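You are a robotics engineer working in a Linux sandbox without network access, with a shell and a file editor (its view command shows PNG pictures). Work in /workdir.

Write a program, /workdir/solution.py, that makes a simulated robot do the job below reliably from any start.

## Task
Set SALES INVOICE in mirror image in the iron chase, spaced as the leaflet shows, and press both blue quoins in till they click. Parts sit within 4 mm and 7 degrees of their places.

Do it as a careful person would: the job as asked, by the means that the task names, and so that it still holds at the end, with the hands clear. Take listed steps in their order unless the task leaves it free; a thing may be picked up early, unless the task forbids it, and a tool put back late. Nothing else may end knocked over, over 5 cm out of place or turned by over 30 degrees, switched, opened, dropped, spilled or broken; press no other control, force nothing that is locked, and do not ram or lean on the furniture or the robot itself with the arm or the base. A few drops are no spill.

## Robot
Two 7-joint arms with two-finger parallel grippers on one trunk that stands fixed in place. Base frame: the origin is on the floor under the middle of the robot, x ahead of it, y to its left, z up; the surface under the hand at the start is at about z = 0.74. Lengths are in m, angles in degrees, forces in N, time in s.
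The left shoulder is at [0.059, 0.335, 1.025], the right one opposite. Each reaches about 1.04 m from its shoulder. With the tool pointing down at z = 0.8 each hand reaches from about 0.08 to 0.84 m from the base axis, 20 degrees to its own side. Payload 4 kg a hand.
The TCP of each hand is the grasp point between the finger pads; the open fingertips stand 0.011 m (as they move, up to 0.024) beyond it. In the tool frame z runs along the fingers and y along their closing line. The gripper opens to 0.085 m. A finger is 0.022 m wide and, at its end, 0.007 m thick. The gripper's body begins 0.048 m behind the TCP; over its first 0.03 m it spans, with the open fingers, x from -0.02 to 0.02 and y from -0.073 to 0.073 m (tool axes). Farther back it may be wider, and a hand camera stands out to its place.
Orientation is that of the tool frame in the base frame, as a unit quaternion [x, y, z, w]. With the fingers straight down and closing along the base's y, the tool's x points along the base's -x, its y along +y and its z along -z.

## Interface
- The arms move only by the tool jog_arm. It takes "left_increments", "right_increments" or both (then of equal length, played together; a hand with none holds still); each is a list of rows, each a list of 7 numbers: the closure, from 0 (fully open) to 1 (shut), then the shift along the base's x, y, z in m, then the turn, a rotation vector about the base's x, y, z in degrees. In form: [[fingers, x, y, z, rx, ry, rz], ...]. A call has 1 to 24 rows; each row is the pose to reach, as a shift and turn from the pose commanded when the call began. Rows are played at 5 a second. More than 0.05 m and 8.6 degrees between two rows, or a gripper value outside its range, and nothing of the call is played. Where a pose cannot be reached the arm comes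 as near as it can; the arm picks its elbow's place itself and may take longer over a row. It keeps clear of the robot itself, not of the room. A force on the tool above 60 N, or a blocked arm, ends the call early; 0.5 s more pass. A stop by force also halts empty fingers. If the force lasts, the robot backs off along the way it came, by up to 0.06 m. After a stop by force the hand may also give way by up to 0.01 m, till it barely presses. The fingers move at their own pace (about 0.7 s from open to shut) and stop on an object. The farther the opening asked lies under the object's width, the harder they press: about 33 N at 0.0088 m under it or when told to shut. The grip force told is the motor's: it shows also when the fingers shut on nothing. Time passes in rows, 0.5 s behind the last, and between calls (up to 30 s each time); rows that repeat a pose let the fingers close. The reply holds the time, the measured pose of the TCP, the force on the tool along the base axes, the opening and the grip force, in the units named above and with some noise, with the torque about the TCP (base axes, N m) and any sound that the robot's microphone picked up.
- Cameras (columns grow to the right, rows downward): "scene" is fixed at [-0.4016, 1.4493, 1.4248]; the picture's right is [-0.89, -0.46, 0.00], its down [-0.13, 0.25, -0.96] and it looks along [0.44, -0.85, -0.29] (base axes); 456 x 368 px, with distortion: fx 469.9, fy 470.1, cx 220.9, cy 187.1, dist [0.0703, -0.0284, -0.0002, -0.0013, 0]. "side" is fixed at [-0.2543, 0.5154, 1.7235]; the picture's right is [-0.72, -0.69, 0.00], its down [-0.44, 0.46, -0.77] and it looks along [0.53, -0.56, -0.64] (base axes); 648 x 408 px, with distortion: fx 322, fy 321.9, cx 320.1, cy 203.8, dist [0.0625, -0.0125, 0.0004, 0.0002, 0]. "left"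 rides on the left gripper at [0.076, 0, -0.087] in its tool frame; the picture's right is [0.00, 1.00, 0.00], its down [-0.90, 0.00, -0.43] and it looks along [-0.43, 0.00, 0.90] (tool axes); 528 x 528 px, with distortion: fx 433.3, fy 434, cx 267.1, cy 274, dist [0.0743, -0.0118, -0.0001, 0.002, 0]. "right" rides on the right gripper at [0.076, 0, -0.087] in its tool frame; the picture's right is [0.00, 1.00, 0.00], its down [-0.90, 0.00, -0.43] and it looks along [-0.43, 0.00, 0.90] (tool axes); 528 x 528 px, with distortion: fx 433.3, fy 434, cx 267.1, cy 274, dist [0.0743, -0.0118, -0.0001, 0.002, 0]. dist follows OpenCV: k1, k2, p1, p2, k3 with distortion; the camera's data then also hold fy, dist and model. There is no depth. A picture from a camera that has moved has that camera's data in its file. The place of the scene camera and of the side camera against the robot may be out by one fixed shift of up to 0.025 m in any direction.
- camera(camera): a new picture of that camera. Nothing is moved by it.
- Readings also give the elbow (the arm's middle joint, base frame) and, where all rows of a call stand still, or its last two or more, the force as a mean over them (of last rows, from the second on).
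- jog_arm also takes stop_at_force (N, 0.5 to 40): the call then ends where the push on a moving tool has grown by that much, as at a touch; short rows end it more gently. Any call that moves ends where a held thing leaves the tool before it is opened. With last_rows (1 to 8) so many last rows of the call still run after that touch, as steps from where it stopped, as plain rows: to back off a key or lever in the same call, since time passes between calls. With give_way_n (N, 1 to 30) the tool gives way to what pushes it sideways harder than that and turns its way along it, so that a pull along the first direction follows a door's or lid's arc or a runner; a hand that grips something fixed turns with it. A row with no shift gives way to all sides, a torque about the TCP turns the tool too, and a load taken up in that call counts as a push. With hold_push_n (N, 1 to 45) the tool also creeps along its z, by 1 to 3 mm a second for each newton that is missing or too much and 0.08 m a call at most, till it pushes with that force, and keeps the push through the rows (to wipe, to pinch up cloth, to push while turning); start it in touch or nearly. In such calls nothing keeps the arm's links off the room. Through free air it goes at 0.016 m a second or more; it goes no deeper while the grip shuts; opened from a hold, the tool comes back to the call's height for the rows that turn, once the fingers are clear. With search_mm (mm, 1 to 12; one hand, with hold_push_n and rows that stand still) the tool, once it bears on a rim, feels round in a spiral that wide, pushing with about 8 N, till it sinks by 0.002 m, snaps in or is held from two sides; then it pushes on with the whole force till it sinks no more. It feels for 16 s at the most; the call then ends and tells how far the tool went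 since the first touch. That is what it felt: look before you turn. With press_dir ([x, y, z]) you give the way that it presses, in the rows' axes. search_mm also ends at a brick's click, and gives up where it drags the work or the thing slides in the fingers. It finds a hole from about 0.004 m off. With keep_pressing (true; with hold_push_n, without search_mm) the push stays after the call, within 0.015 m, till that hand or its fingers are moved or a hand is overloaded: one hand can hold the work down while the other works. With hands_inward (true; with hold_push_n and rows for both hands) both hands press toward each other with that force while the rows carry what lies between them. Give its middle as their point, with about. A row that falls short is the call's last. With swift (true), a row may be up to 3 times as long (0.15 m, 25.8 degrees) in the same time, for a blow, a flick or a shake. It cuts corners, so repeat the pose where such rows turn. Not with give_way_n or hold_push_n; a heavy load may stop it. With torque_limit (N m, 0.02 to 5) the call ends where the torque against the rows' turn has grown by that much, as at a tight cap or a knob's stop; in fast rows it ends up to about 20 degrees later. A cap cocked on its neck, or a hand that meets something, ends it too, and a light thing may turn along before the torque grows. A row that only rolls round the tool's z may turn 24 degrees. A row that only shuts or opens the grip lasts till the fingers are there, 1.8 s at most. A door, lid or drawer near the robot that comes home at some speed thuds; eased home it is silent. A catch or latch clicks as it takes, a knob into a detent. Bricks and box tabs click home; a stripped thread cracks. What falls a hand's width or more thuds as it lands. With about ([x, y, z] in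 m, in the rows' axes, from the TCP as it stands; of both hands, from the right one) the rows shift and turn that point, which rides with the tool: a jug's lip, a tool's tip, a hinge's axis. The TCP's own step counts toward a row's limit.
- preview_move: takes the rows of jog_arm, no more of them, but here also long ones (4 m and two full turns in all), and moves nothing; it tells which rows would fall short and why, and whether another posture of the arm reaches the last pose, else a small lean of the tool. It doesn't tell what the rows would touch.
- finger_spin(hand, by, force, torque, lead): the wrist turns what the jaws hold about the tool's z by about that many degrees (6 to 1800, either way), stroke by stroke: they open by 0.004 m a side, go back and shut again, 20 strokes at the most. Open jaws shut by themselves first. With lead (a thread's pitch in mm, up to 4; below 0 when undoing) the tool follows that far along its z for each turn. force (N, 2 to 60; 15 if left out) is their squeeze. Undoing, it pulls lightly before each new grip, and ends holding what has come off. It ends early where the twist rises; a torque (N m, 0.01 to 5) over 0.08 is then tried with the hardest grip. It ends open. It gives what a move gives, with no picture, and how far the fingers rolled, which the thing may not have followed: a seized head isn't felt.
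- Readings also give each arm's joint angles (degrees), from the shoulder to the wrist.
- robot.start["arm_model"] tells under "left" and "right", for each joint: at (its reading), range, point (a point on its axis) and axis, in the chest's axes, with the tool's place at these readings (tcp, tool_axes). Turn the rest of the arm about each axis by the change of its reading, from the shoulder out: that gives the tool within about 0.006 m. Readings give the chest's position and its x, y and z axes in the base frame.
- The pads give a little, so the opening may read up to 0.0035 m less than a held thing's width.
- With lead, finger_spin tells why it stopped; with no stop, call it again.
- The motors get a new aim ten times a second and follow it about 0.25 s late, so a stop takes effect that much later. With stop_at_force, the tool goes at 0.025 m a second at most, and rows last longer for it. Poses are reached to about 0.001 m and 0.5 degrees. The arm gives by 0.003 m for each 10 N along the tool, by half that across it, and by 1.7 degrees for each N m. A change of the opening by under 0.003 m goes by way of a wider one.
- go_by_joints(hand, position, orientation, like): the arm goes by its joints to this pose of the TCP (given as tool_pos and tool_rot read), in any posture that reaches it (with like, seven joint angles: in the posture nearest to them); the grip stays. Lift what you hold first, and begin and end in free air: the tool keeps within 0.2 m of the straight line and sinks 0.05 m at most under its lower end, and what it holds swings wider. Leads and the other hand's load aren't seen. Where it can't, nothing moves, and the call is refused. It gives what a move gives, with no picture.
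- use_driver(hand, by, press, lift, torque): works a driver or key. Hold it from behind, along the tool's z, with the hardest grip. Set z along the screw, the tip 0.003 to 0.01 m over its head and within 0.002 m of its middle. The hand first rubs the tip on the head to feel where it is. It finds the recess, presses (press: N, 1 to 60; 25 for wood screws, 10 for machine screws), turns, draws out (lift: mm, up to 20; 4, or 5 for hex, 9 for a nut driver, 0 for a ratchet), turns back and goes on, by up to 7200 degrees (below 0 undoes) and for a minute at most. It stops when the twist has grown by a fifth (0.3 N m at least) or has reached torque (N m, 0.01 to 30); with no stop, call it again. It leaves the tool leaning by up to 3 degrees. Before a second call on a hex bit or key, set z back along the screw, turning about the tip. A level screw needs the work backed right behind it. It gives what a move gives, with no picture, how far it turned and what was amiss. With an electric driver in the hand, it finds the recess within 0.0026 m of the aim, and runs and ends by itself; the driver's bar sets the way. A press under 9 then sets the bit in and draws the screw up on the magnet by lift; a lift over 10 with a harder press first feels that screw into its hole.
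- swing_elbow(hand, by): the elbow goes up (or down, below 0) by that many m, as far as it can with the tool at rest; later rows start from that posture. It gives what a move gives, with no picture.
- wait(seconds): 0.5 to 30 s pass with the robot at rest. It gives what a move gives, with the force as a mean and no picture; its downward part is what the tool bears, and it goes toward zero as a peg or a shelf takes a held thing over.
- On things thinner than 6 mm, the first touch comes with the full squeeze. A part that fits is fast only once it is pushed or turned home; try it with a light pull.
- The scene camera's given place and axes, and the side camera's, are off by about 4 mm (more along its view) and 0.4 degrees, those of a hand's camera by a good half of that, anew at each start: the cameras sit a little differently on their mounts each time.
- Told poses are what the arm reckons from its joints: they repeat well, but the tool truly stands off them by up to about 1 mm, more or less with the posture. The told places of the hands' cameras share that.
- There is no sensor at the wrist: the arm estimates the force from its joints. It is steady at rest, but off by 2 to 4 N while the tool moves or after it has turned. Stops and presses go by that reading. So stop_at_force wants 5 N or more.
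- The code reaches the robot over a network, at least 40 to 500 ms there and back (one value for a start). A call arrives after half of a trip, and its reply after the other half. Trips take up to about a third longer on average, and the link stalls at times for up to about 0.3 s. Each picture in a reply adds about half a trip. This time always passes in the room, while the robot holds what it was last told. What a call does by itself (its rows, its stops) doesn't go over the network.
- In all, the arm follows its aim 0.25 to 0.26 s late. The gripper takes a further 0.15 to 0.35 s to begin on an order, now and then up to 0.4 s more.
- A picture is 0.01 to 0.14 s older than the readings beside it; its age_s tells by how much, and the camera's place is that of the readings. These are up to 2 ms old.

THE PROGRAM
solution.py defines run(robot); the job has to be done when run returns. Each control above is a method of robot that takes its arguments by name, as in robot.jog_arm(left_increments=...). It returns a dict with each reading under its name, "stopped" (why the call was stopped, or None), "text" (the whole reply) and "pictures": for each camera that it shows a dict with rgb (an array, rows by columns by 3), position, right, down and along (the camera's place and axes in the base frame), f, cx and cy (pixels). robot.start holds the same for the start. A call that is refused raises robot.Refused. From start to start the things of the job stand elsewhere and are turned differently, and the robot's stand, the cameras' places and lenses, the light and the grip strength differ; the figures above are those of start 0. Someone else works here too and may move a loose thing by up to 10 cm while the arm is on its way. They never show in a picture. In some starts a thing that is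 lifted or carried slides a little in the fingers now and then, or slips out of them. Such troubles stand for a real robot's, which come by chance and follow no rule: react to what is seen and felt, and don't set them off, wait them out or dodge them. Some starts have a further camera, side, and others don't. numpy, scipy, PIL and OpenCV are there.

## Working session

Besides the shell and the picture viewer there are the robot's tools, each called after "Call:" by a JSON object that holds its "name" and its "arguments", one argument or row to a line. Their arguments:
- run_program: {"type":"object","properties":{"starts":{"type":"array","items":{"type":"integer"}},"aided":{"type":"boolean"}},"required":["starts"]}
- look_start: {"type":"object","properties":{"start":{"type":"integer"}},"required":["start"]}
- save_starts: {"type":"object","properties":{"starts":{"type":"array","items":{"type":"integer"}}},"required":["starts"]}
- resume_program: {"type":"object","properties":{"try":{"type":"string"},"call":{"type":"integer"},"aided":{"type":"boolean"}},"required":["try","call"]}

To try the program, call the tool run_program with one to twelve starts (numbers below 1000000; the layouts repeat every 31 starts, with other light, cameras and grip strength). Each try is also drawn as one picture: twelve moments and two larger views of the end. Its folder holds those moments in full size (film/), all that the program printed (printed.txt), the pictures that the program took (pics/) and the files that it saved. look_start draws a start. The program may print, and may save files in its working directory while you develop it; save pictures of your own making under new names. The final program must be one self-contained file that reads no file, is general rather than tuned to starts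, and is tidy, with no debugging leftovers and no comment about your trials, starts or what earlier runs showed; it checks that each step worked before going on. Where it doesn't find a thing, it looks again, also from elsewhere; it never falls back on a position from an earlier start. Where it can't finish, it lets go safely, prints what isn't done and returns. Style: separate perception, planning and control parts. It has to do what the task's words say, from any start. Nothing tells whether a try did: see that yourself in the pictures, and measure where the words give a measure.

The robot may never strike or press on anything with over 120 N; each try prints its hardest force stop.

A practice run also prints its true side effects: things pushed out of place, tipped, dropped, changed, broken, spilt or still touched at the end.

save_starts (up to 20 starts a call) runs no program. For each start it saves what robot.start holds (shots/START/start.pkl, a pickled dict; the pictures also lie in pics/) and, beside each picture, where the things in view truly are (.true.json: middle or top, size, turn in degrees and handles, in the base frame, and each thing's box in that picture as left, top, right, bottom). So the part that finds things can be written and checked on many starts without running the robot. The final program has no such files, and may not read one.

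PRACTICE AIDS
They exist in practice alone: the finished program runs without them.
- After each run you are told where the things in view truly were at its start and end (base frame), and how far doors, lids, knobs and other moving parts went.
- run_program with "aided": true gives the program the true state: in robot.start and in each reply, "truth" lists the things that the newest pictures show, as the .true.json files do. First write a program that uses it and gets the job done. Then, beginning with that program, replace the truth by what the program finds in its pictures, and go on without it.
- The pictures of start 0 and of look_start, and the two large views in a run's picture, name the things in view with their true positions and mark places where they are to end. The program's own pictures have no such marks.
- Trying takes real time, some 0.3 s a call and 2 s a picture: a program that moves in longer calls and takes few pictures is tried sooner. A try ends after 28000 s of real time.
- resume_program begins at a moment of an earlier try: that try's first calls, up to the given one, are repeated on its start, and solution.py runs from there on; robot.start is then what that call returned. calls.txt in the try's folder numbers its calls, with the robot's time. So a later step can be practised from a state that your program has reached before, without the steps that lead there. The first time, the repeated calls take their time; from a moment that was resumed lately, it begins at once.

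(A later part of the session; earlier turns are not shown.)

```bash
cd /workdir; wc -l src/*.py; cat dev/make.sh; cat dev/build.py; cat src/a_geometry.py src/b_catalogue.py
```

```text
  160 src/a_geometry.py
  185 src/b_catalogue.py
  452 src/c_perception.py
  155 src/d_scene.py
  336 src/e_planning.py
  181 src/f_control.py
  342 src/g_job.py
 1811 total
#!/bin/bash
cd /workdir/dev && python -m pyflakes ../src/f_control.py 2>/dev/null | grep -v "undefined name"; python smoke.py 2>&1 | tail -12 && cd .. && python dev/build.py "$@"
"""build.py [final] : joins src/*.py into solution.py; lines ending in '# DEV' and dev/hooks.py only in dev builds"""
import glob,sys,re
def source(dev=True,hooks=False):
    s=''.join(open(f).read() for f in sorted(glob.glob('/workdir/src/*.py')))
    if not dev: s=''.join(l for l in s.splitlines(True) if not l.rstrip().endswith('# DEV'))
    if hooks: s+='\n\n'+open('/workdir/dev/hooks.py').read().replace('__MISCHIEF__',next((a for a in sys.argv[1:] if a[0]=='0'),'0'))
    return s.rstrip()+'\n'
if __name__=='__main__':
    final='final' in sys.argv
    s=source(not final,not final); compile(s,'solution.py','exec'); open('/workdir/solution.py','w').write(s); print(len(s.splitlines()),'lines')
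"""Sets the heading SALES INVOICE in the chase as the leaflet shows, and locks it with the two quoins.

Sections: geometry, catalogue (what the things look like and where they belong), perception,
planning, control, and the job itself. Poses are 4 x 4 matrices in the base frame, lengths are in m.
"""
import copy
import itertools
from collections import Counter
from dataclasses import dataclass
from functools import lru_cache

import cv2
import numpy as np
from numpy.linalg import inv, norm
from scipy.spatial.transform import Rotation

# ======================================================================================================
# Geometry
# ======================================================================================================

MM = 0.001
X, Y, Z = np.eye(3)
CUBE = np.array(list(itertools.product((-1.0, 1.0), repeat=3)))
CUBE_EDGES = np.array([(i, j) for i in range(8) for j in range(i) if i ^ j in (1, 2, 4)])


def frame(position=(0, 0, 0), axes=np.eye(3)):
    pose = np.eye(4)
    pose[:3, :3], pose[:3, 3] = axes, position
    return pose


def turn(axis, degrees):
    return frame(axes=Rotation.from_rotvec(np.radians(degrees) * np.asarray(axis, float)).as_matrix())


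def shifted(pose, shift):
    return frame(pose[:3, 3] + shift, pose[:3, :3])


def twisted(pose, twist):
    """The pose moved by a shift and a rotation vector, both in its own axes."""
    return pose @ frame(twist[:3], Rotation.from_rotvec(twist[3:]).as_matrix())


def transform(pose, points):
    return np.asarray(points) @ pose[:3, :3].T + pose[:3, 3]


def unit(vectors):
    return vectors / np.maximum(norm(vectors, axis=-1, keepdims=True), 1e-12)


def distance(a, b):
    return norm(a[:3, 3] - b[:3, 3])


def rotation_between(a, b):
    """Rotation vector, in degrees about the base axes, that takes pose a to pose b."""
    return np.degrees(Rotation.from_matrix(b[:3, :3] @ a[:3, :3].T).as_rotvec())


def angle_between(a, b):
    return np.degrees(np.arccos(np.clip(a @ b, -1, 1)))


def signed_angle(a, b, axis):
    return np.degrees(np.arctan2(np.cross(a, b) @ axis, a @ b))


def wrapped(degrees):
    return (degrees + 180) % 360 - 180


# The six ways in which a box can rest: with its z, y, -y, x, -x or -z up.
RESTING = np.array([turn(X, 0), turn(X, 90), turn(X, -90), turn(Y, -90), turn(Y, 90), turn(X, 180)])


class Boxes:
    """A set of oriented boxes."""

    def __init__(self, poses=(), halves=()):
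        self.poses = np.reshape(poses, (-1, 4, 4))
        self.halves = np.reshape(halves, (-1, 3))

    @classmethod
    def from_mm(cls, *ranges):
        """Boxes along the axes, each given as (x0, x1, y0, y1, z0, z1) in mm."""
        spans = np.reshape(ranges, (-1, 3, 2)) * MM
        return cls([frame(middle) for middle in spans.mean(2)], np.ptp(spans, axis=2) / 2)

    def __len__(self):
        return len(self.poses)

    def __getitem__(self, index):
        return Boxes(self.poses[index], self.halves[index])

    def __add__(self, other):
        return Boxes(np.concatenate([self.poses, other.poses]), np.concatenate([self.halves, other.halves]))

    def at(self, pose):
        return Boxes(pose @ self.poses, self.halves)

    def grown(self, margin):
        return Boxes(self.poses, self.halves + margin)

    def corners(self):
        return (CUBE * self.halves[:, None]) @ self.poses[:, :3, :3].swapaxes(1, 2) + self.poses[:, None, :3, 3]

    def edges(self):
        return self.corners()[:, CUBE_EDGES].reshape(-1, 2, 3)

    def extents(self):
        return np.einsum("nij,nj->ni", abs(self.poses[:, :3, :3]), self.halves)

    def gap(self, other, enough=0.03):
        """Least separation from the other boxes (below 0 where they overlap), capped at `enough`."""
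        apart = self.poses[:, None, :3, 3] - other.poses[None, :, :3, 3]
        i, j = np.nonzero((abs(apart) - self.extents()[:, None] - other.extents()[None]).max(2) < enough)
        if not len(i):
            return enough
        a, b = self.poses[i, :3, :3], other.poses[j, :3, :3]
        rows_a, rows_b = a.swapaxes(1, 2), b.swapaxes(1, 2)
        axes = np.concatenate([rows_a, rows_b, np.cross(rows_a[:, :, None], rows_b[:, None]).reshape(-1, 9, 3)], 1)
        lengths = norm(axes, axis=2)
        gaps = (abs(axes @ apart[i, j, :, None]) - abs(axes @ a) @ self.halves[i, :, None]
                - abs(axes @ b) @ other.halves[j, :, None])[..., 0]
        return min(enough, np.where(lengths > 1e-3, gaps / np.maximum(lengths, 1e-3), -np.inf).max(1).min())

    def hit(self, origin, rays):
        """For each ray from the origin, the multiple of it at which it first meets a box (inf if never)."""
        first = np.full(len(rays), np.inf)
        for pose, half in zip(self.poses, self.halves):
            start, along = ((origin - pose[:3, 3]) @ pose[:3, :3])[:, None], pose[:3, :3].T @ rays.T + 1e-12
            a, b = (-half[:, None] - start) / along, (half[:, None] - start) / along
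            enter, leave = np.minimum(a, b).max(0), np.maximum(a, b).min(0)
            first = np.where((enter < leave) & (leave > 0), np.minimum(first, enter), first)
        return first


def joined(box_sets):
    return sum(box_sets, Boxes())


class Outline:
    """Points along straight edges, the edges' directions and, if known, the colour class that they enclose."""

    def __init__(self, segments, spacing, most=100, colour=None):
        self.colour = colour
        counts = np.clip(np.round(norm(segments[:, 1] - segments[:, 0], axis=1) / spacing), 1, most).astype(int)
        share = np.concatenate([np.arange(1, n + 1) / (n + 1) for n in counts])[:, None]
        start, end = np.repeat(segments, counts, 0).swapaxes(0, 1)
        self.points, self.tangents = start + share * (end - start), unit(end - start)

    def turned(self, axes):
        outline = copy.copy(self)
        outline.points, outline.tangents = self.points @ axes.T, self.tangents @ axes.T
        return outline


# ======================================================================================================
# Catalogue: the gripper, the parts, the chase and the leaflet's layout
# ======================================================================================================

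TABLE_Z = 0.74
UNSEEN, TABLE, SHADE, GREY, WOOD, BRASS, RED, BLUE = range(8)      # colour classes

FULL_OPENING = 0.0853
PAD_HALF_WIDTH = 0.011
TOOL_DOWN = turn(Y, 180)
CAMERA_MOUNT = frame((0.0758, 0, -0.0873)) @ turn(Y, -25.46) @ turn(Z, 90)


def fingertip_reach(opening):
    """How far the fingertips stand beyond the TCP: they swing forward as they close."""
    return np.sqrt(0.0575 ** 2 - (opening / 2 - 0.0055) ** 2) - 0.0330


def finger_boxes(opening):
    """Pad, backing bar, knuckle and links of both fingers, in the tool frame."""
    y, tip = opening / 2 / MM, fingertip_reach(opening) / MM
    return Boxes.from_mm(*[(-x, x, side * y, side * (y + thick), tip - back, tip - front)
                           for x, thick, front, back in ((11, 6.6, 0, 38), (7.5, 13, 6, 40),
                                                         (14, 27, 38, 56), (20, 42, 54, 80))
                           for side in (-1, 1)])


@lru_cache
def hand_boxes(opening):
    """Fingers, gripper body, wrist and cameras, in the tool frame."""
    return finger_boxes(opening) + Boxes.from_mm((-20, 20, -75, 75, -90, -52), (-46, 46, -46, 46, -310, -72),
                                                 (40, 105, -28, 28, -135, -76), (40, 90, -46, 46, -175, -135),
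                                                 (-62, -40, -20, 20, -115, -80))


def open_finger_edges():
    """The edges of the open pads that the hand's camera sees against the table."""
    y, tip = FULL_OPENING / 2 / MM, fingertip_reach(FULL_OPENING) / MM - 0.9
    inner, outer = y - 0.42, y + 7.15
    edges = np.array([((-9.3, inner, tip - 5), (-9.3, inner, tip - 30)), ((-6, inner, tip), (6, inner, tip)),
                      ((11, outer, tip - 3), (11, outer, tip - 12)), ((11, outer, tip - 18), (11, outer, tip - 32))]
                     + 3 * [((10.44, inner + 1, tip - 0.56), (10.44, outer - 1, tip - 0.56))])
    return np.concatenate([edges, edges * (1, -1, 1)]) * MM


# Outlines of the mirrored type faces as x,y in 0.1 mm; a slash begins a counter.
GLYPHS = {
    "A": "-76,149 76,149 116,-149 36,-149 27,-98 -25,-98 -33,-149 -116,-149 / 0,100 17,-50 -17,-50",
    "C": "-13,150 -54,141 -83,121 -96,95 -98,29 -17,29 -13,80 -1,91 11,85 16,70 14,-78 3,-89 -12,-85 -17,-20 "
         "-98,-20 -98,-85 -86,-117 -60,-137 -25,-149 19,-149 51,-141 85,-113 99,-66 99,78 84,114 63,135 27,148",
    "E": "-77,149 83,149 83,-149 -83,-149 -83,-92 1,-92 1,-22 -74,-22 -74,34 1,34 1,92 -77,92",
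    "I": "-51,149 51,149 51,-149 -51,-149",
    "L": "-1,149 78,149 78,-149 -78,-149 -78,-100 -1,-100",
    "N": "-126,152 -23,152 -22,30 18,152 126,152 126,-152 26,-152 22,-15 -25,-152 -126,-152",
    "O": "-27,149 -59,141 -86,121 -102,86 -102,-86 -86,-121 -59,-141 -27,-149 27,-149 59,-141 86,-121 102,-86 "
         "102,86 86,121 59,141 27,149 / 0,92 15,85 20,70 20,-66 15,-81 0,-88 -15,-81 -20,-66 -20,70 -15,85",
    "S": "30,149 -18,149 -45,142 -74,119 -86,90 -88,63 -12,62 -8,88 1,94 17,84 14,65 -77,-10 -92,-41 -93,-80 "
         "-83,-115 -63,-137 -29,-149 18,-149 52,-140 76,-122 90,-92 92,-35 15,-35 12,-84 -8,-89 -16,-80 -16,-57 "
         "-4,-37 72,24 93,62 92,93 81,120 63,137",
    "V": "-108,149 -30,149 0,-55 30,149 108,149 55,-149 -55,-149",
}
KNOB = "54,0 47,27 27,47 0,54 -27,47 -47,27 -54,0 -47,-27 -27,-47 0,-54 27,-47 47,-27"
LETTER_WIDTHS = dict(A=26.8, C=23.1, E=19.9, I=13.1, L=18.4, N=28.3, O=24.0, S=22.1, V=25.6)
TYPE_HEIGHT = 0.0233


class Kind:
    """One sort of part. Its frame lies in its middle: x across it, y along it (to a letter's head), z up."""

    def __init__(self, name, colour, size_mm, shoulder_mm=None, crest_mm=None, glyph=None, flips=()):
        self.name, self.colour, self.size = name, colour, np.array(size_mm) * MM
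        self.symmetries = [np.eye(4)] + [turn(axis, 180) for axis in flips]
        self.look_alikes = self.symmetries + [turn(Y, 90), turn(Y, -90)] * (size_mm[0] == size_mm[2])
        self.plain = len(flips) == 3                               # nothing but its width tells its top from its side
        self.long = size_mm[1] > 100
        x, y, z = np.array(size_mm) / 2
        shoulder = shoulder_mm - z if shoulder_mm else z
        self.bounds = Boxes.from_mm((-x, x, -y, y, -z, z))
        self.body = self.shape = Boxes.from_mm((-x, x, -y, y, -z, shoulder))
        if crest_mm:
            across, along = np.array(crest_mm) / 2
            self.shape = self.body + Boxes.from_mm((-across, across, -along, along, shoulder, z))
        self.solid = self.bounds if glyph else self.shape          # `shape` hides things, `solid` is in the way
        self.loops = [np.array([point.split(",") for point in loop.split()], float) * 0.1 * MM
                      for loop in glyph.split("/")] if glyph else []
        faces = [np.column_stack([loop, np.full(len(loop), z * MM)]) for loop in self.loops]
        edges = self.body.edges()
        if colour == BLUE:                                         # a quoin is bevelled toward its foot
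            edges[..., :2] -= 2.5 * MM * np.sign(edges[..., :2]) * (edges[..., 2:] < 0)
        edges = np.concatenate([edges] + [np.stack([face, np.roll(face, 1, 0)], 1) for face in faces])
        self.outline = Outline(edges, 1.5 * MM, 30, colour)
        self.face = np.zeros((256, 256), np.uint8)
        cv2.fillPoly(self.face, [np.round(loop / (0.2 * MM) + 128).astype(np.int32) for loop in self.loops], 1)
        template = cv2.GaussianBlur(np.float32(self.face), (0, 0), 4)[43:214:5, 53:204:5]
        self.template = template / max(norm(template), 1)

    def colours(self, points):
        """The colour class at points of the surface: a type face or a knob is grey."""
        column, row = np.clip(np.round(points[:, :2] / (0.2 * MM) + 128), 0, 255).astype(int).T
        return np.where((self.face[row, column] > 0) & (points[:, 2] > self.size[2] / 2 - MM), GREY, self.colour)

    def surface(self, spacing):
        """Points spread evenly over the surface, and the outward normals there."""
        points, normals = [], []
        for (pose, half), normal in itertools.product(zip(self.shape.poses, self.shape.halves), (X, Y, Z, -X, -Y, -Z)):
            ticks = [[side] if side else np.linspace(-1, 1, 2 * max(1, round(2 * reach / spacing)) + 1)[1::2]
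                     for side, reach in zip(normal, half)]
            points += list(transform(pose, list(itertools.product(*ticks)) * half))
            normals += [normal] * (len(points) - len(normals))
        points, normals = np.array(points), np.array(normals)
        outside = (normals[:, 2] >= 0) | (points[:, 2] < 0)
        points, normals = points[outside], normals[outside]
        raised = np.column_stack([points[:, :2], np.full(len(points), self.size[2] / 2)])
        return np.where(((normals[:, 2] > 0) & (self.colours(raised) != self.colour))[:, None], raised, points), normals


LETTERS = {name: Kind("letter " + name, WOOD, (width, 34, TYPE_HEIGHT / MM), 21.0, glyph=GLYPHS[name],
                      flips=[Z] if name in "IO" else []) for name, width in LETTER_WIDTHS.items()}
SPACER = Kind("lead spacer", GREY, (18.7, 34, 18.7), flips=[X, Y, Z])
STICK = Kind("long spacing stick", WOOD, (16.7, 149, 18.7), flips=[X, Y, Z])
SIDE_STICK = Kind("red side stick", RED, (16.7, 116, 18.7), flips=[X, Y, Z])
RULE = Kind("brass rule", BRASS, (12.7, 149, TYPE_HEIGHT / MM), 18.7, (3, 149), flips=[Z])
LONG_QUOIN = Kind("long quoin", BLUE, (18, 90, 22.5), 20, glyph=KNOB, flips=[Z])
SHORT_QUOIN = Kind("short quoin", BLUE, (18, 60, 22.5), 20, glyph=KNOB, flips=[Z])
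QUOINS = (LONG_QUOIN, SHORT_QUOIN)

# The chase's frame lies on its floor in the red-marked inner corner: x to the right, y to the head.
CHASE_WIDTH, CHASE_DEPTH = 186.4, 135.7
CHASE_WALLS = Boxes.from_mm((-20, 0, -CHASE_DEPTH - 20, 20, 0, 15),
                            (CHASE_WIDTH, CHASE_WIDTH + 20, -CHASE_DEPTH - 20, 20, 0, 15),
                            (0, CHASE_WIDTH, 0, 20, 0, 15), (0, CHASE_WIDTH, -CHASE_DEPTH - 20, -CHASE_DEPTH, 0, 15))
CHASE_LUGS = Boxes.from_mm(*[(x, x + 8, -CHASE_DEPTH, 12 - CHASE_DEPTH, 0, 15) for x in (21.3, 121.3)],
                           *[(CHASE_WIDTH - 12, CHASE_WIDTH, y - 8, y, 0, 15) for y in (-19.6, -89.6)])
CHASE_PLATE = Boxes.from_mm((-46, CHASE_WIDTH + 46, -CHASE_DEPTH - 27, 27, -12, 0))
CHASE_CLAMPS = Boxes.from_mm(*[(x, x + 22, -CHASE_DEPTH / 2 - 12, -CHASE_DEPTH / 2 + 12, 0, 11)
                               for x in (-42, CHASE_WIDTH + 20)])
CHASE_SHAPE = CHASE_WALLS + CHASE_LUGS + CHASE_PLATE + CHASE_CLAMPS
CHASE_OUTLINE = Outline((CHASE_WALLS + CHASE_LUGS + CHASE_PLATE).edges(), 3 * MM)
CHASE_MIDDLE = np.array([CHASE_WIDTH / 2, -CHASE_DEPTH / 2, 0]) * MM
CHASE_FLOOR_Z = TABLE_Z + 0.012

# The leaflet's frame lies in the middle of its foot edge, x away from the robot; it leans back on a wedge.
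LEAFLET_SHAPE = (Boxes.from_mm((0, 300, -212, 212, -6, 2)).at(turn(Y, -61))
                 + Boxes.from_mm((0, 170, -212, 212, 0, 8), (70, 170, -120, 120, 0, 125)))


@dataclass(eq=False)
class Slot:
    """A part's place in the chase's frame, and the way it is slid there (none for a quoin)."""
    kind: Kind
    pose: np.ndarray
    inward: np.ndarray

    def holds(self, pose, within, degrees):
        """Whether a part at this pose in the chase's frame is within this distance and angle of its place."""
        angle = min(norm(rotation_between(self.pose @ symmetry, pose)) for symmetry in self.kind.symmetries)
        self.angle = angle  # DEV
        return distance(self.pose, pose) <= within and angle <= degrees


def leaflet_layout():
    """The places of all parts in the leaflet's order, packed into the marked corner."""
    slots, head = [], 0.0

    def add(kind, x, y, yaw=0):
        inward = np.zeros(3) if kind in QUOINS else Y - X
        slots.append(Slot(kind, frame((x, y, kind.size[2] / 2)) @ turn(Z, yaw), inward))

    def mirrored(word):
        return [LETTERS[name] for name in reversed(word)]

    for line in ([STICK], [SPACER, *mirrored("SALES"), SPACER], [RULE], mirrored("INVOICE"), [STICK]):
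        left, crosswise = 0.0, len(line) == 1
        for kind in line:
            width, depth = kind.size[1::-1] if crosswise else kind.size[:2]
            add(kind, left + width / 2, head - depth / 2, 90 * crosswise)
            left += width
        head -= depth
    add(SIDE_STICK, STICK.size[1] + SIDE_STICK.size[0] / 2, -SIDE_STICK.size[1] / 2)
    lugs = CHASE_LUGS.poses[:, :3, 3]
    add(LONG_QUOIN, lugs[:2, 0].mean(), (9.7 - CHASE_DEPTH) * MM, 90)
    add(SHORT_QUOIN, (CHASE_WIDTH - 9.7) * MM, lugs[2:, 1].mean())
    return slots
```

```bash
cd /workdir; cat src/c_perception.py
```

```text
# ======================================================================================================
# Perception
# ======================================================================================================

def log_chroma(rgb):
    """Log ratios of red and of blue to green: they hardly change with shade."""
    logs = np.log(cv2.GaussianBlur(rgb.astype(np.float32), (0, 0), 1.0) + 4)
    return logs[..., ::2] - logs[..., 1:2]


class Camera:
    """A hand's camera: the tint it gives to grey, and how it truly sits on the tool.

    Both are found from a few pictures of the table with the fingers wide open. `offset` is what the arm's
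    own reckoning is out by; it is learnt from looks at the chase.
    """

    def __init__(self, pictures):
        chroma = np.concatenate([log_chroma(p["rgb"])[::4, ::4].reshape(-1, 2) for p in pictures])
        table = np.median(chroma[chroma.sum(1) < np.percentile(chroma.sum(1), 20) + 0.08], axis=0)
        self.grey, self.mount, self.offset = table + 0.1, CAMERA_MOUNT, np.zeros(3)
        blend = View(dict(pictures[0], rgb=np.mean([p["rgb"] for p in pictures], axis=0)), self, FULL_OPENING)
        fingers, _ = fit_edges([blend], Outline(open_finger_edges(), MM), blend.tool, (5, 5, 5, 0, 0, 0), masked=False)
        self.mount = inv(fingers) @ blend.pose


class View:
    """An undistorted picture of a hand's camera, with a colour class for each pixel."""

    def __init__(self, picture, camera, opening):
        axes = Rotation.from_matrix(np.column_stack([picture[axis] for axis in ("right", "down", "along")]))
        self.tool = frame(picture["position"] + camera.offset, axes.as_matrix()) @ inv(CAMERA_MOUNT)
        self.pose = self.tool @ camera.mount
        self.camera, self.origin = camera, self.pose[:3, 3]
        lens = np.array([[picture["f"], 0, picture["cx"]], [0, picture.get("fy", picture["f"]), picture["cy"]], Z])
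        self.matrix = lens @ inv(self.pose)[:3]
        self.size = picture["rgb"].shape[1::-1]
        maps = cv2.initUndistortRectifyMap(lens, np.array(picture.get("dist", [0] * 5), float), None, lens,
                                           self.size, cv2.CV_32FC1)
        self.rgb = cv2.remap(picture["rgb"].astype(np.float32), *maps, cv2.INTER_LINEAR, None, cv2.BORDER_REPLICATE)
        inside = cv2.remap(np.ones(self.size[::-1], np.uint8), *maps, cv2.INTER_NEAREST) > 0
        self.clear = (inside & ~self.covered(finger_boxes(opening).grown(MM).at(self.tool))).astype(np.uint8)
        self.labels, self.saturation = self._classify(log_chroma(self.rgb) - camera.grey)
        smooth, light = cv2.GaussianBlur(self.rgb, (0, 0), 0.9), cv2.blur(self.rgb, (41, 41)) + 30
        self.gradients = [cv2.Sobel(smooth, -1, *order) / (8 * light) for order in ((1, 0), (0, 1))]

    def move(self, correction):
        self.tool, self.pose = correction @ self.tool, correction @ self.pose
        self.origin, self.matrix = self.pose[:3, 3], self.matrix @ inv(correction)

    def _classify(self, chroma):
        hue, saturation = np.degrees(np.arctan2(-chroma[..., 1], chroma[..., 0])), norm(chroma, axis=2)
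        labels = np.array([BLUE, RED, WOOD, BRASS, TABLE], np.uint8)[np.digitize(hue, (-70, 20, 69, 100))]
        labels[(labels == BRASS) & (saturation < 0.35)] = WOOD
        labels[(labels == BLUE) & (hue < -165)] = TABLE
        labels[saturation < np.where(labels == TABLE, 0.07, 0.16)] = GREY
        green = cv2.blur(self.rgb[..., 1], (3, 3))
        labels[(labels == TABLE) & (green < 0.75 * np.percentile(green, 70))] = SHADE
        return labels * self.clear, saturation

    def project(self, points):
        pixels = points @ self.matrix[:, :3].T + self.matrix[:, 3]
        return np.where(pixels[..., 2:] > 0.01, pixels[..., :2] / np.maximum(pixels[..., 2:], 0.01), -1e4)

    def rays(self, pixels):
        return np.column_stack([pixels, np.ones(len(pixels))]) @ inv(self.matrix[:, :3]).T

    @staticmethod
    def sample(image, pixels):
        pixels = pixels.astype(np.float32)
        smooth = cv2.INTER_NEAREST if image.dtype == np.uint8 else cv2.INTER_LINEAR
        values = cv2.remap(image, pixels.reshape(len(pixels), -1, 2), None, smooth)
        return values.reshape(pixels.shape[:-1] + image.shape[2:])

    def covered(self, boxes):
        """Mask of the pixels that show these boxes."""
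        columns, rows = np.meshgrid(*(np.linspace(1, side - 2, side // 3) for side in self.size))
        hits = np.isfinite(boxes.hit(self.origin, self.rays(np.column_stack([columns.ravel(), rows.ravel()]))))
        return cv2.resize(hits.reshape(rows.shape).astype(np.float32), self.size) > 0.25

    def shows(self, points, blockers, masked=True):
        """Which of the points are in the picture, hidden neither by the blockers nor by the fingers."""
        in_sight = self.sample(self.clear if masked else np.ones_like(self.clear), self.project(points)) > 0
        return in_sight & (blockers.grown(-0.2 * MM).hit(self.origin, points - self.origin) > 1)

    def edge_profiles(self, outline, pose, blockers, offsets, masked):
        """For each visible outline point: the edge strength at these pixel offsets across its edge,
        and the offset that each component of a twist of the pose would give it."""
        seen = self.shows(transform(pose, outline.points), blockers, masked)
        if not seen.any():
            return np.zeros((0, len(offsets))), np.zeros((0, 6))
        points = outline.points[seen]
        pixels = self.project(transform(pose, points))
        along = unit(self.project(transform(pose, points + MM * outline.tangents[seen])) - pixels)
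        across = along[:, ::-1] * (1, -1)
        slopes = np.column_stack([((self.project(transform(twisted(pose, step), points)) - pixels) * across).sum(1)
                                  for step in 1e-4 * np.eye(6)]) / 1e-4
        line = pixels[:, None] + across[:, None] * offsets[:, None]
        change = sum(self.sample(gradient, line + step * along[:, None]) * across[:, None, axis, None].astype("f")
                     for step in (-1.5, 0, 1.5) for axis, gradient in enumerate(self.gradients)) / 3
        strength = np.sqrt(norm(change, axis=2)) * (self.sample(self.clear, line) if masked else 1)
        if outline.colour:
            strength *= 0.4 + 0.6 * self.sample(cv2.dilate(np.uint8(self.labels == outline.colour), disc(7)), line)
        return strength, slopes


def fit_edges(views, outline, pose, leeway, shape=Boxes(), others=Boxes(), masked=True):
    """Move the pose, within the leeway (mm along and degrees about its own axes), till the outline lies on
    edges of the pictures. Returns the pose and the share of the visible outline that has an edge under it."""
    leeway = np.concatenate([np.multiply(leeway[:3], MM), np.radians(leeway[3:])])
    generator, moved, step = np.random.default_rng(0), np.zeros(6), 0.5

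    def profiles_within(pixels):
        offsets = step * np.arange(-int(pixels / step), int(pixels / step) + 1)
        found = [view.edge_profiles(outline, pose, shape.at(pose) + others, offsets, masked) for view in views]
        return tuple(np.concatenate(arrays) for arrays in zip(*found))

    for span, count in ((1.0, 3000), (0.15, 400)):
        slopes = profiles_within(0)[1]
        if len(slopes) < 8:
            return pose, 0.0
        profiles, slopes = profiles_within(min(70, 3 + span * (abs(slopes) @ leeway).max()))
        middle, rows = profiles.shape[1] // 2, np.arange(len(profiles))
        twists = generator.uniform(-span, span, (count, 6)) * leeway
        twists[:count // 4] /= 4
        for _ in range(7):
            part, whole = np.modf(np.clip(twists @ slopes.T / step + middle, 0, 2 * middle - 0.01))
            whole = whole.astype(int)
            scores = ((1 - part) * profiles[rows, whole] + part * profiles[rows, whole + 1]).mean(1)
            scores *= 1 - 0.03 * (((moved + twists) / (leeway + 1e-9)) ** 2).sum(1)
            best = twists[np.argsort(-scores)[:12]]
            base, a, b = best[generator.integers(len(best), size=(3, 150))]
            twists = np.concatenate([best, base + generator.uniform(0, 0.8, (150, 1)) * (a - b)
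                                     + generator.normal(0, 0.02 * span, (150, 6)) * leeway])
        pose, moved = twisted(pose, best[0]), moved + best[0]
    profiles = profiles_within(3)[0]
    on_edge = (profiles[:, 3:-3].max(1) >= 0.97 * profiles.max(1)) & (profiles[:, 6] > 0.14)
    return pose, on_edge.sum() / max(len(on_edge), 1)


@dataclass(eq=False)
class Part:
    kind: Kind
    pose: np.ndarray
    certainty: float = 1.0

    @property
    def shape(self):
        return self.kind.solid.at(self.pose)

    def stands_on(self, level):
        return self.pose[2, 2] > 0.995 and abs(self.pose[2, 3] - self.kind.size[2] / 2 - level) < 2 * MM


def colour_match(view, part, others=Boxes()):
    """Share of the part's top that shows the colours it should; None if too little of it is in sight."""
    points, normals = part.kind.surface(1.5 * MM)
    top = points[(normals[:, 2] > 0) & (abs(points[:, :2]) < 0.43 * part.kind.size[:2]).all(1)]
    colours, top = part.kind.colours(top), transform(part.pose, top)
    seen = view.shows(top, others)
    ends = transform(part.pose, part.kind.size / 2 * [Z + Y, Z - Y] + [2 * MM * Y, -2 * MM * Y])
    if seen.mean() < (0.3 if part.kind.long else 0.6) or not view.shows(ends, Boxes()).any():
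        return None
    return np.mean((view.sample(view.labels, view.project(top)) == colours)[seen])


def measured(view, part, others=Boxes()):
    """An upright part as the view places it; its certainty is low if edges or colours don't bear it out.

    The edges of a plain part have to fit better than those of one whose top has a pattern.
    """
    kind, fits = part.kind, []
    for reach in (4, 9):
        leeway = (reach, reach, 0, 0, 0, min(1.4 * reach, 0.6 / kind.size[1]))
        pose, share = fit_edges([view], kind.outline, part.pose, leeway, kind.shape, others)
        measured.share = share  # DEV
        colours = colour_match(view, Part(kind, pose), others)
        fits.append(Part(kind, pose, min(share + (0.17 if kind.loops else -0.08), colours or 0)))
        if colours is None or fits[-1].certainty > 0.74:
            break
    return max(fits, key=lambda fit: fit.certainty - 10 * distance(fit.pose, part.pose))


def face_likeness(view, letter, others):
    """Correlation between a letter's type face and the blend of the colour channels that is most like it."""
    across, along = (np.arange(-half, half, 0.4 * MM) + 0.2 * MM for half in letter.kind.size[:2] / 2 - 0.5 * MM)
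    local = np.array(list(itertools.product(across, along, [TYPE_HEIGHT / 2])))
    local = local[view.shows(transform(letter.pose, local), others)]
    if len(local) < 0.6 * len(across) * len(along):
        return 0.0
    ink = letter.kind.colours(local) == GREY
    logs = np.log(view.sample(view.rgb, view.project(transform(letter.pose, local))) + 4)
    ink, logs = ink - ink.mean(), logs - logs.mean(0)
    return norm(logs @ np.linalg.lstsq(logs, ink, rcond=None)[0]) / norm(ink)


def confirmed(part, views, others=Boxes()):
    """The part as the edges in the best view of it place it; None if they don't bear it out.

    A letter is read anew: every type face is tried on it, either way up.
    """
    corners = part.kind.bounds.at(part.pose).corners()[0, 1::2]
    view = max(views, key=lambda view: view.shows(corners, others).sum()
               - distance(view.pose, part.pose) / unit(view.origin - part.pose[:3, 3])[2])
    letters = LETTERS.values()
    guesses = itertools.product(letters, (0, 180)) if part.kind in letters else [(part.kind, 0)]
    fits = [Part(kind, *fit_edges([view], kind.outline, part.pose @ turn(Z, yaw), (4, 4, 0, 0, 0, 6), kind.shape, others))
            for kind, yaw in guesses]
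    best = max(fits, key=lambda fit: 0.2 * fit.certainty + (fit.kind in letters and face_likeness(view, fit, others)))
    return best if best.certainty > (0.35 if (colour_match(view, best, others) or 0) > 0.95 else 0.5) else None


def measured_in_hand(view, load):
    """The pose in the tool frame of a held part, which may have slid and turned between the pads."""
    axes, kind = load.pose[:3, :3], load.kind
    middle, share = fit_edges([view], kind.outline.turned(axes), view.tool @ frame(load.pose[:3, 3]),
                              (9, 1, 5, 0, 12, 0), kind.shape.at(frame(axes=axes)))
    return Part(kind, inv(view.tool) @ middle @ frame(axes=axes), share)


class Evidence:
    """The colours and edges in a view that the known things don't account for, as signs of one kind of part."""

    def __init__(self, view, kind, fixtures, parts):
        self.view, self.kind = view, kind
        expected, self.depth, owner = self._foresee(fixtures, parts)
        labels = np.where(view.labels == SHADE, TABLE, view.labels)
        foreseen = sum((labels == colour) * cv2.dilate(np.uint8(expected == colour), disc(5)) for colour in range(8))
        gains = [np.where(labels == colour, 1 - 0.9 * foreseen, -1.0 * against) * view.clear
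                 for colour, against in ((kind.colour, foreseen), (GREY, labels == kind.colour))]
        known_edges = cv2.morphologyEx(np.float32(8 * owner + expected), cv2.MORPH_GRADIENT, disc(5)) > 0
        doubled = ((view.gradients[0] + 1j * view.gradients[1]) ** 2).sum(2)     # the edge's angle, taken twice
        doubled *= np.minimum(abs(doubled) ** 0.25, 0.22) / (0.22 * abs(doubled) + 1e-5)
        telling = np.where(known_edges, 0.3, 1) * cv2.erode(view.clear, disc(5))
        doubled *= telling
        self.sharp = np.float32(gains + [doubled.real, doubled.imag, telling])

    def _foresee(self, fixtures, parts):
        """For each pixel the colour class, the depth and the number of the known thing that it should show."""
        view = self.view
        rays = view.rays(np.indices(view.size).T.reshape(-1, 2))
        depth = fixtures.hit(view.origin, rays)
        colours, owner = np.where(np.isfinite(depth), GREY, TABLE), np.zeros(len(rays))
        for number, part in enumerate(parts, 1):
            hit = part.shape.hit(view.origin, rays)
            nearer = hit < depth
            points = transform(inv(part.pose), view.origin + hit[nearer, None] * rays[nearer])
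            colours[nearer], depth[nearer], owner[nearer] = part.kind.colours(points), hit[nearer], number
        return (image.reshape(view.size[::-1]) for image in (colours, depth, owner))

    def scorer(self, blur):
        """A function that rates poses of the part, forgiving errors of about `blur` pixels."""
        view, kind = self.view, self.kind
        maps = np.array([cv2.GaussianBlur(image, (0, 0), blur) for image in self.sharp])
        maps[:, [0, -1]] = maps[:, :, [0, -1]] = 0
        points, normals = kind.surface(np.cbrt(kind.size.prod()) * (0.05 + 0.03 * blur))
        inked = np.int8(kind.colours(points) != kind.colour)
        weights = np.where(inked, max(1, 0.08 / (inked.mean() + 1e-9)), 1)           # a small knob tells much
        every = max(1, round(blur * len(kind.outline.points) / 400))
        rim, tangents = kind.outline.points[::every], kind.outline.tangents[::every]
        off_middle = rim - kind.body.poses[0, :3, 3]
        outward = np.sign(off_middle) * (abs(off_middle) > kind.body.halves[0] - 1e-6)

        def locate(poses, local):
            u, v, depth = np.float32(view.matrix @ poses).swapaxes(0, 1) @ np.float32(np.insert(local, 3, 1, 1)).T
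            u, v = u / depth, v / depth
            at = tuple(np.clip(pixel + 0.5, 0, side - 1).astype(int) for pixel, side in zip((v, u), view.size[::-1]))
            return u + 1j * v, at, depth < self.depth[at] + 3 * MM

        def score(poses):
            eyes = np.float32(inv(poses) @ (*view.origin, 1))[:, :3]
            _, at, open_to_view = locate(poses, points)
            facing = np.maximum(eyes @ normals.T - (points * normals).sum(1), 0) / norm(eyes, axis=1, keepdims=True)
            area = 4 * np.mean(weights * facing * open_to_view * maps[(inked, *at)], axis=1)
            pixels, at, open_to_view = locate(poses, rim)
            along = (locate(poses, rim + MM * tangents)[0] - pixels) ** 2
            across = -(maps[2][at] * along.real + maps[3][at] * along.imag) / (abs(along) + 1e-9)
            in_front = sum((eyes[:, None, i] - rim[:, i]) * outward[:, i] > 0 for i in range(3)) > 0
            return area + np.mean(in_front * open_to_view * ((1.4 + 0.7 * blur) * across - 0.6 * maps[4][at]), axis=1)

        return score


def search(views, kind, near, radius, fixtures, parts):
    """Find a part that may lie in any attitude, on the table or on the known things, around a point.

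    Many poses are let down onto what is there and rated in all views; the best ones are improved by trial.
    A trial is x, y, yaw, two tilts and the number of the face that is up.
    """
    generator, half = np.random.default_rng(0), round((radius + 0.1) / MM)
    parts = [part for part in parts if norm(part.pose[:2, 3] - near[:2]) < radius + 0.05 + part.kind.size[1]]
    ground = np.insert((np.indices((2 * half, 2 * half)).reshape(2, -1).T - half) * MM, 2, -100, 1)
    drop = (fixtures + joined(part.shape for part in parts)).hit(np.array([*near[:2], TABLE_Z + 100]), ground)
    heights = TABLE_Z + cv2.erode(100 * (1 - np.minimum(drop, 1)).reshape(2 * half, -1), disc(5))
    evidence = [Evidence(view, kind, fixtures, parts) for view in views]
    hull = Outline(kind.solid.edges(), 0.007).points

    def poses_of(trials):
        """The trials' poses, and how far each would still have to sink on its least supported side."""
        tilts = np.sign(trials[:, 3:5]) * np.maximum(abs(trials[:, 3:5]) - 4, 0)
        turns = Rotation.from_euler("ZYX", np.column_stack([trials[:, 2], tilts]), degrees=True).as_matrix()
        poses = RESTING[trials[:, 5].astype(int)]
        poses[:, :3, :3] = turns @ poses[:, :3, :3]
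        x, y, z = np.float32(poses[:, :3, :3].swapaxes(0, 1) @ hull.T)
        cells = np.clip(np.array([x, y]) / MM + trials.T[:2, :, None] + half, 0, 2 * half - 1).astype(int)
        lifts = heights[tuple(cells)] - z
        poses[:, :3, 3] = np.column_stack([near[:2] + trials[:, :2] * MM, lifts.max(1)])
        sides = [np.where(sign * side > -MM, lifts, 0).max(1) for side in (x, y, x + y, x - y) for sign in (1, -1)]
        return poses, lifts.max(1) - np.min(sides, axis=0)

    def scatter(middle, spread, count):
        trials = generator.uniform(-1, 1, (count, 6)) * (spread, spread, 180, 48, 48, 3) + (*middle, 0, 0, 0, 3)
        trials[:, 3:5] *= generator.random((count, 2)) < 0.3
        return trials

    def climb(trials):
        for blur, kept in ((5, 150), (3, 40), (1.5, 10), (1, 3)):
            scorers = [item.scorer(blur) for item in evidence]

            def rate(batch):
                poses, slack = poses_of(batch.reshape(-1, 6))
                doubt = 0.04 * (abs(poses[:, 2, :3]).max(1) < 0.9999) + np.clip(slack / MM - 1 - blur, 0, 8) / 16
                return (np.mean([score(poses) for score in scorers], axis=0) - doubt).reshape(batch.shape[:-1])

            scores = np.concatenate([rate(batch) for batch in np.array_split(trials, 1 + len(trials) // 3000)])
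            trials = trials[np.argsort(-scores)[:kept]]
            for _ in range(5):
                steps = generator.normal(0, blur, (kept, 16, 6)) * (0.5, 0.5, 2, 2.5, 2.5, 0)
                steps *= (generator.random(steps.shape) < 0.6) * np.linspace(0, 1.5, 16)[:, None]
                scores = rate(trials[:, None] + steps)
                trials = trials + steps[np.arange(kept), scores.argmax(1)]
        return trials[scores.max(1).argmax()], scores.max()

    best, score = climb(scatter((0, 0), radius / MM, 6000 + int(2 * (radius / MM) ** 2)))
    best, score = max((best, score), climb(scatter(best[:2], 6, 6000)), key=lambda result: result[1])
    pose = poses_of(best[None])[0][0]
    return Part(kind, max(pose @ kind.look_alikes, key=lambda pose: pose[2, 2]), score)


def disc(diameter):
    return cv2.getStructuringElement(cv2.MORPH_ELLIPSE, (diameter, diameter))


def stencil(length, width, rim):
    """Template, in cells, that rewards a filled rectangle with an empty rim."""
    inside = np.pad(np.ones((round(width), round(length)), np.float32), rim)
    return inside / inside.sum() - 0.3 * (1 - inside) / (1 - inside).sum()


def best_matches(image, templates, yaws, method=cv2.TM_CCORR):
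    """For each template its best score in the square image, with its middle (column, row) and its yaw."""
    best, middle = [(-np.inf, None, None)] * len(templates), (len(image) - 1) / 2
    for yaw in yaws:
        back = cv2.getRotationMatrix2D((middle, middle), -float(yaw), 1)
        turned = cv2.warpAffine(image, back, image.shape, flags=cv2.INTER_LINEAR | cv2.WARP_INVERSE_MAP)
        for index, template in enumerate(templates):
            _, score, _, corner = cv2.minMaxLoc(cv2.matchTemplate(turned, template, method))
            if score > best[index][0]:
                best[index] = score, back @ (*(corner + (np.array(template.shape[::-1]) - 1) / 2), 1), yaw
    return best


class Chart:
    """The table seen from above in cells of 1 mm: the colour class of what stands there, and how inky it is."""
    CORNER, SIZE = np.array([0.16, -0.84]), (1000, 1600)

    def __init__(self):
        self.cover = np.zeros(self.SIZE[::-1], np.uint8)
        self.ink = np.zeros(self.SIZE[::-1], np.float32)

    def _from_above(self, view, image, height):
        cells = np.array([[MM, 0, self.CORNER[0]], [0, MM, self.CORNER[1]], [0, 0, TABLE_Z + height], Z])
        smooth = cv2.INTER_NEAREST if image.dtype == np.uint8 else cv2.INTER_LINEAR
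        return cv2.warpPerspective(image, view.matrix @ cells, self.SIZE, flags=smooth | cv2.WARP_INVERSE_MAP)

    def draw(self, views, fixtures):
        """Enter what the views show, each cell from the one that sees it best. Returns the cells seen."""
        best = np.zeros_like(self.ink)
        for view in views:
            columns, rows = np.meshgrid(*map(np.arange, view.size))
            steepness = -unit(view.rays(np.column_stack([columns.ravel(), rows.ravel()])))[:, 2].reshape(rows.shape)
            labels = view.labels * ((steepness > 0.4) & ~view.covered(fixtures.grown(1.5 * MM)))
            margin = cv2.distanceTransform(np.pad(view.clear, 1), cv2.DIST_L2, 3)[1:-1, 1:-1]
            top, foot = (self._from_above(view, labels, height) for height in (0.018, 0.002))
            worth = self._from_above(view, (steepness * np.minimum(margin, 60)).astype("f"), 0.018)
            better = (worth > best) & (top != UNSEEN)
            ink = np.clip((0.42 - view.saturation) / 0.25, 0, 1) * cv2.erode(np.uint8(labels >= GREY), np.ones((3, 3)))
            self.cover[better] = np.where((foot == TABLE) | (top == SHADE), TABLE, top)[better]
            self.ink[better] = self._from_above(view, ink.astype("f"), TYPE_HEIGHT)[better]
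            best[better] = worth[better]
        return best > 0

    def cell(self, point):
        return (point[..., :2] - self.CORNER) / MM

    def pose(self, cell, yaw, height):
        return frame((*(self.CORNER + np.asarray(cell) * MM), TABLE_Z + height)) @ turn(Z, yaw)

    def footprint(self, boxes):
        mask = np.zeros_like(self.cover)
        for corners in boxes.corners():
            cv2.fillConvexPoly(mask, cv2.convexHull(np.round(self.cell(corners)).astype(np.int32)), 1)
        return mask > 0

    def find_fixture(self, template, allowed, yaws):
        """Score, cell and yaw of the best place for a template, in 4 mm cells, of something big."""
        image = np.float32((self.cover >= GREY) & allowed) - np.float32(self.cover == TABLE)
        image = cv2.resize(np.pad(image, ((0, 0), (0, len(image) - image.shape[1]))), None, fx=0.25, fy=0.25,
                           interpolation=cv2.INTER_AREA)
        score, cell, yaw = best_matches(image, [template], yaws)[0]
        return score, 4 * cell + 1.5, yaw

    def blobs(self, mask):
        """Cells (column, row) of each patch of the mask that is big enough to be a part."""
        solid = cv2.morphologyEx(np.uint8(mask), cv2.MORPH_OPEN, disc(7))
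        _, numbers, stats, _ = cv2.connectedComponentsWithStats(solid)
        return [np.argwhere(numbers[y:y + h, x:x + w].T == number) + (x, y)
                for number, (x, y, w, h, area) in enumerate(stats) if number and area > 150]

    def identify(self, cells):
        """The part that explains most of a blob, or None."""
        middle, radius = cv2.minEnclosingCircle(cells)
        half = int(max(radius, 18) + 10)
        corner = np.round(middle).astype(int) - half
        blob = np.zeros((2 * half, 2 * half), np.uint8)
        blob[tuple((cells - corner).T[::-1])] = self.cover[cells[:, 1], cells[:, 0]]
        bars = (self._match_bar(kind, blob, corner) for kind in (STICK, SIDE_STICK, RULE, *QUOINS))
        return next(filter(None, bars), None) or self._match_letter(blob, corner) or self._match_bar(SPACER, blob, corner)

    def _match_bar(self, kind, blob, corner):
        width, length = kind.size[:2] / MM
        image = np.float32(blob == kind.colour)
        if image.sum() < 0.6 * width * length or len(blob) < length + 12:
            return None
        if kind in QUOINS:                           # its knob and groove are of other colours
            image = cv2.morphologyEx(image, cv2.MORPH_CLOSE, disc(15))
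        if kind is SPACER:                           # a type face is grey too, but has wood round it
            image *= 1 - cv2.dilate(np.float32(blob == WOOD), disc(7))
        score, cell, yaw = best_matches(image, [stencil(width, length, 3)], range(0, 180, 3))[0]
        return Part(kind, self.pose(corner + cell, yaw, kind.size[2] / 2)) if score > 0.68 else None

    def _match_letter(self, blob, corner):
        if np.sum(blob == WOOD) < 40 or len(blob) > 140:
            return None
        ink = cv2.getRectSubPix(self.ink, blob.shape, tuple(corner + (len(blob) - 1) / 2))
        ink *= cv2.dilate(np.uint8(blob > 0), None)
        matches = best_matches(ink, [kind.template for kind in LETTERS.values()], range(0, 360, 5))
        (score, cell, yaw), kind = max(zip(matches, LETTERS.values()), key=lambda match: match[0][0])
        self.debug = [round(m[0] / (norm(ink) + 1e-6), 2) for m in matches]  # DEV
        return Part(kind, self.pose(corner + cell, yaw, TYPE_HEIGHT / 2)) if score > 0.8 * norm(ink) > 5 else None
```

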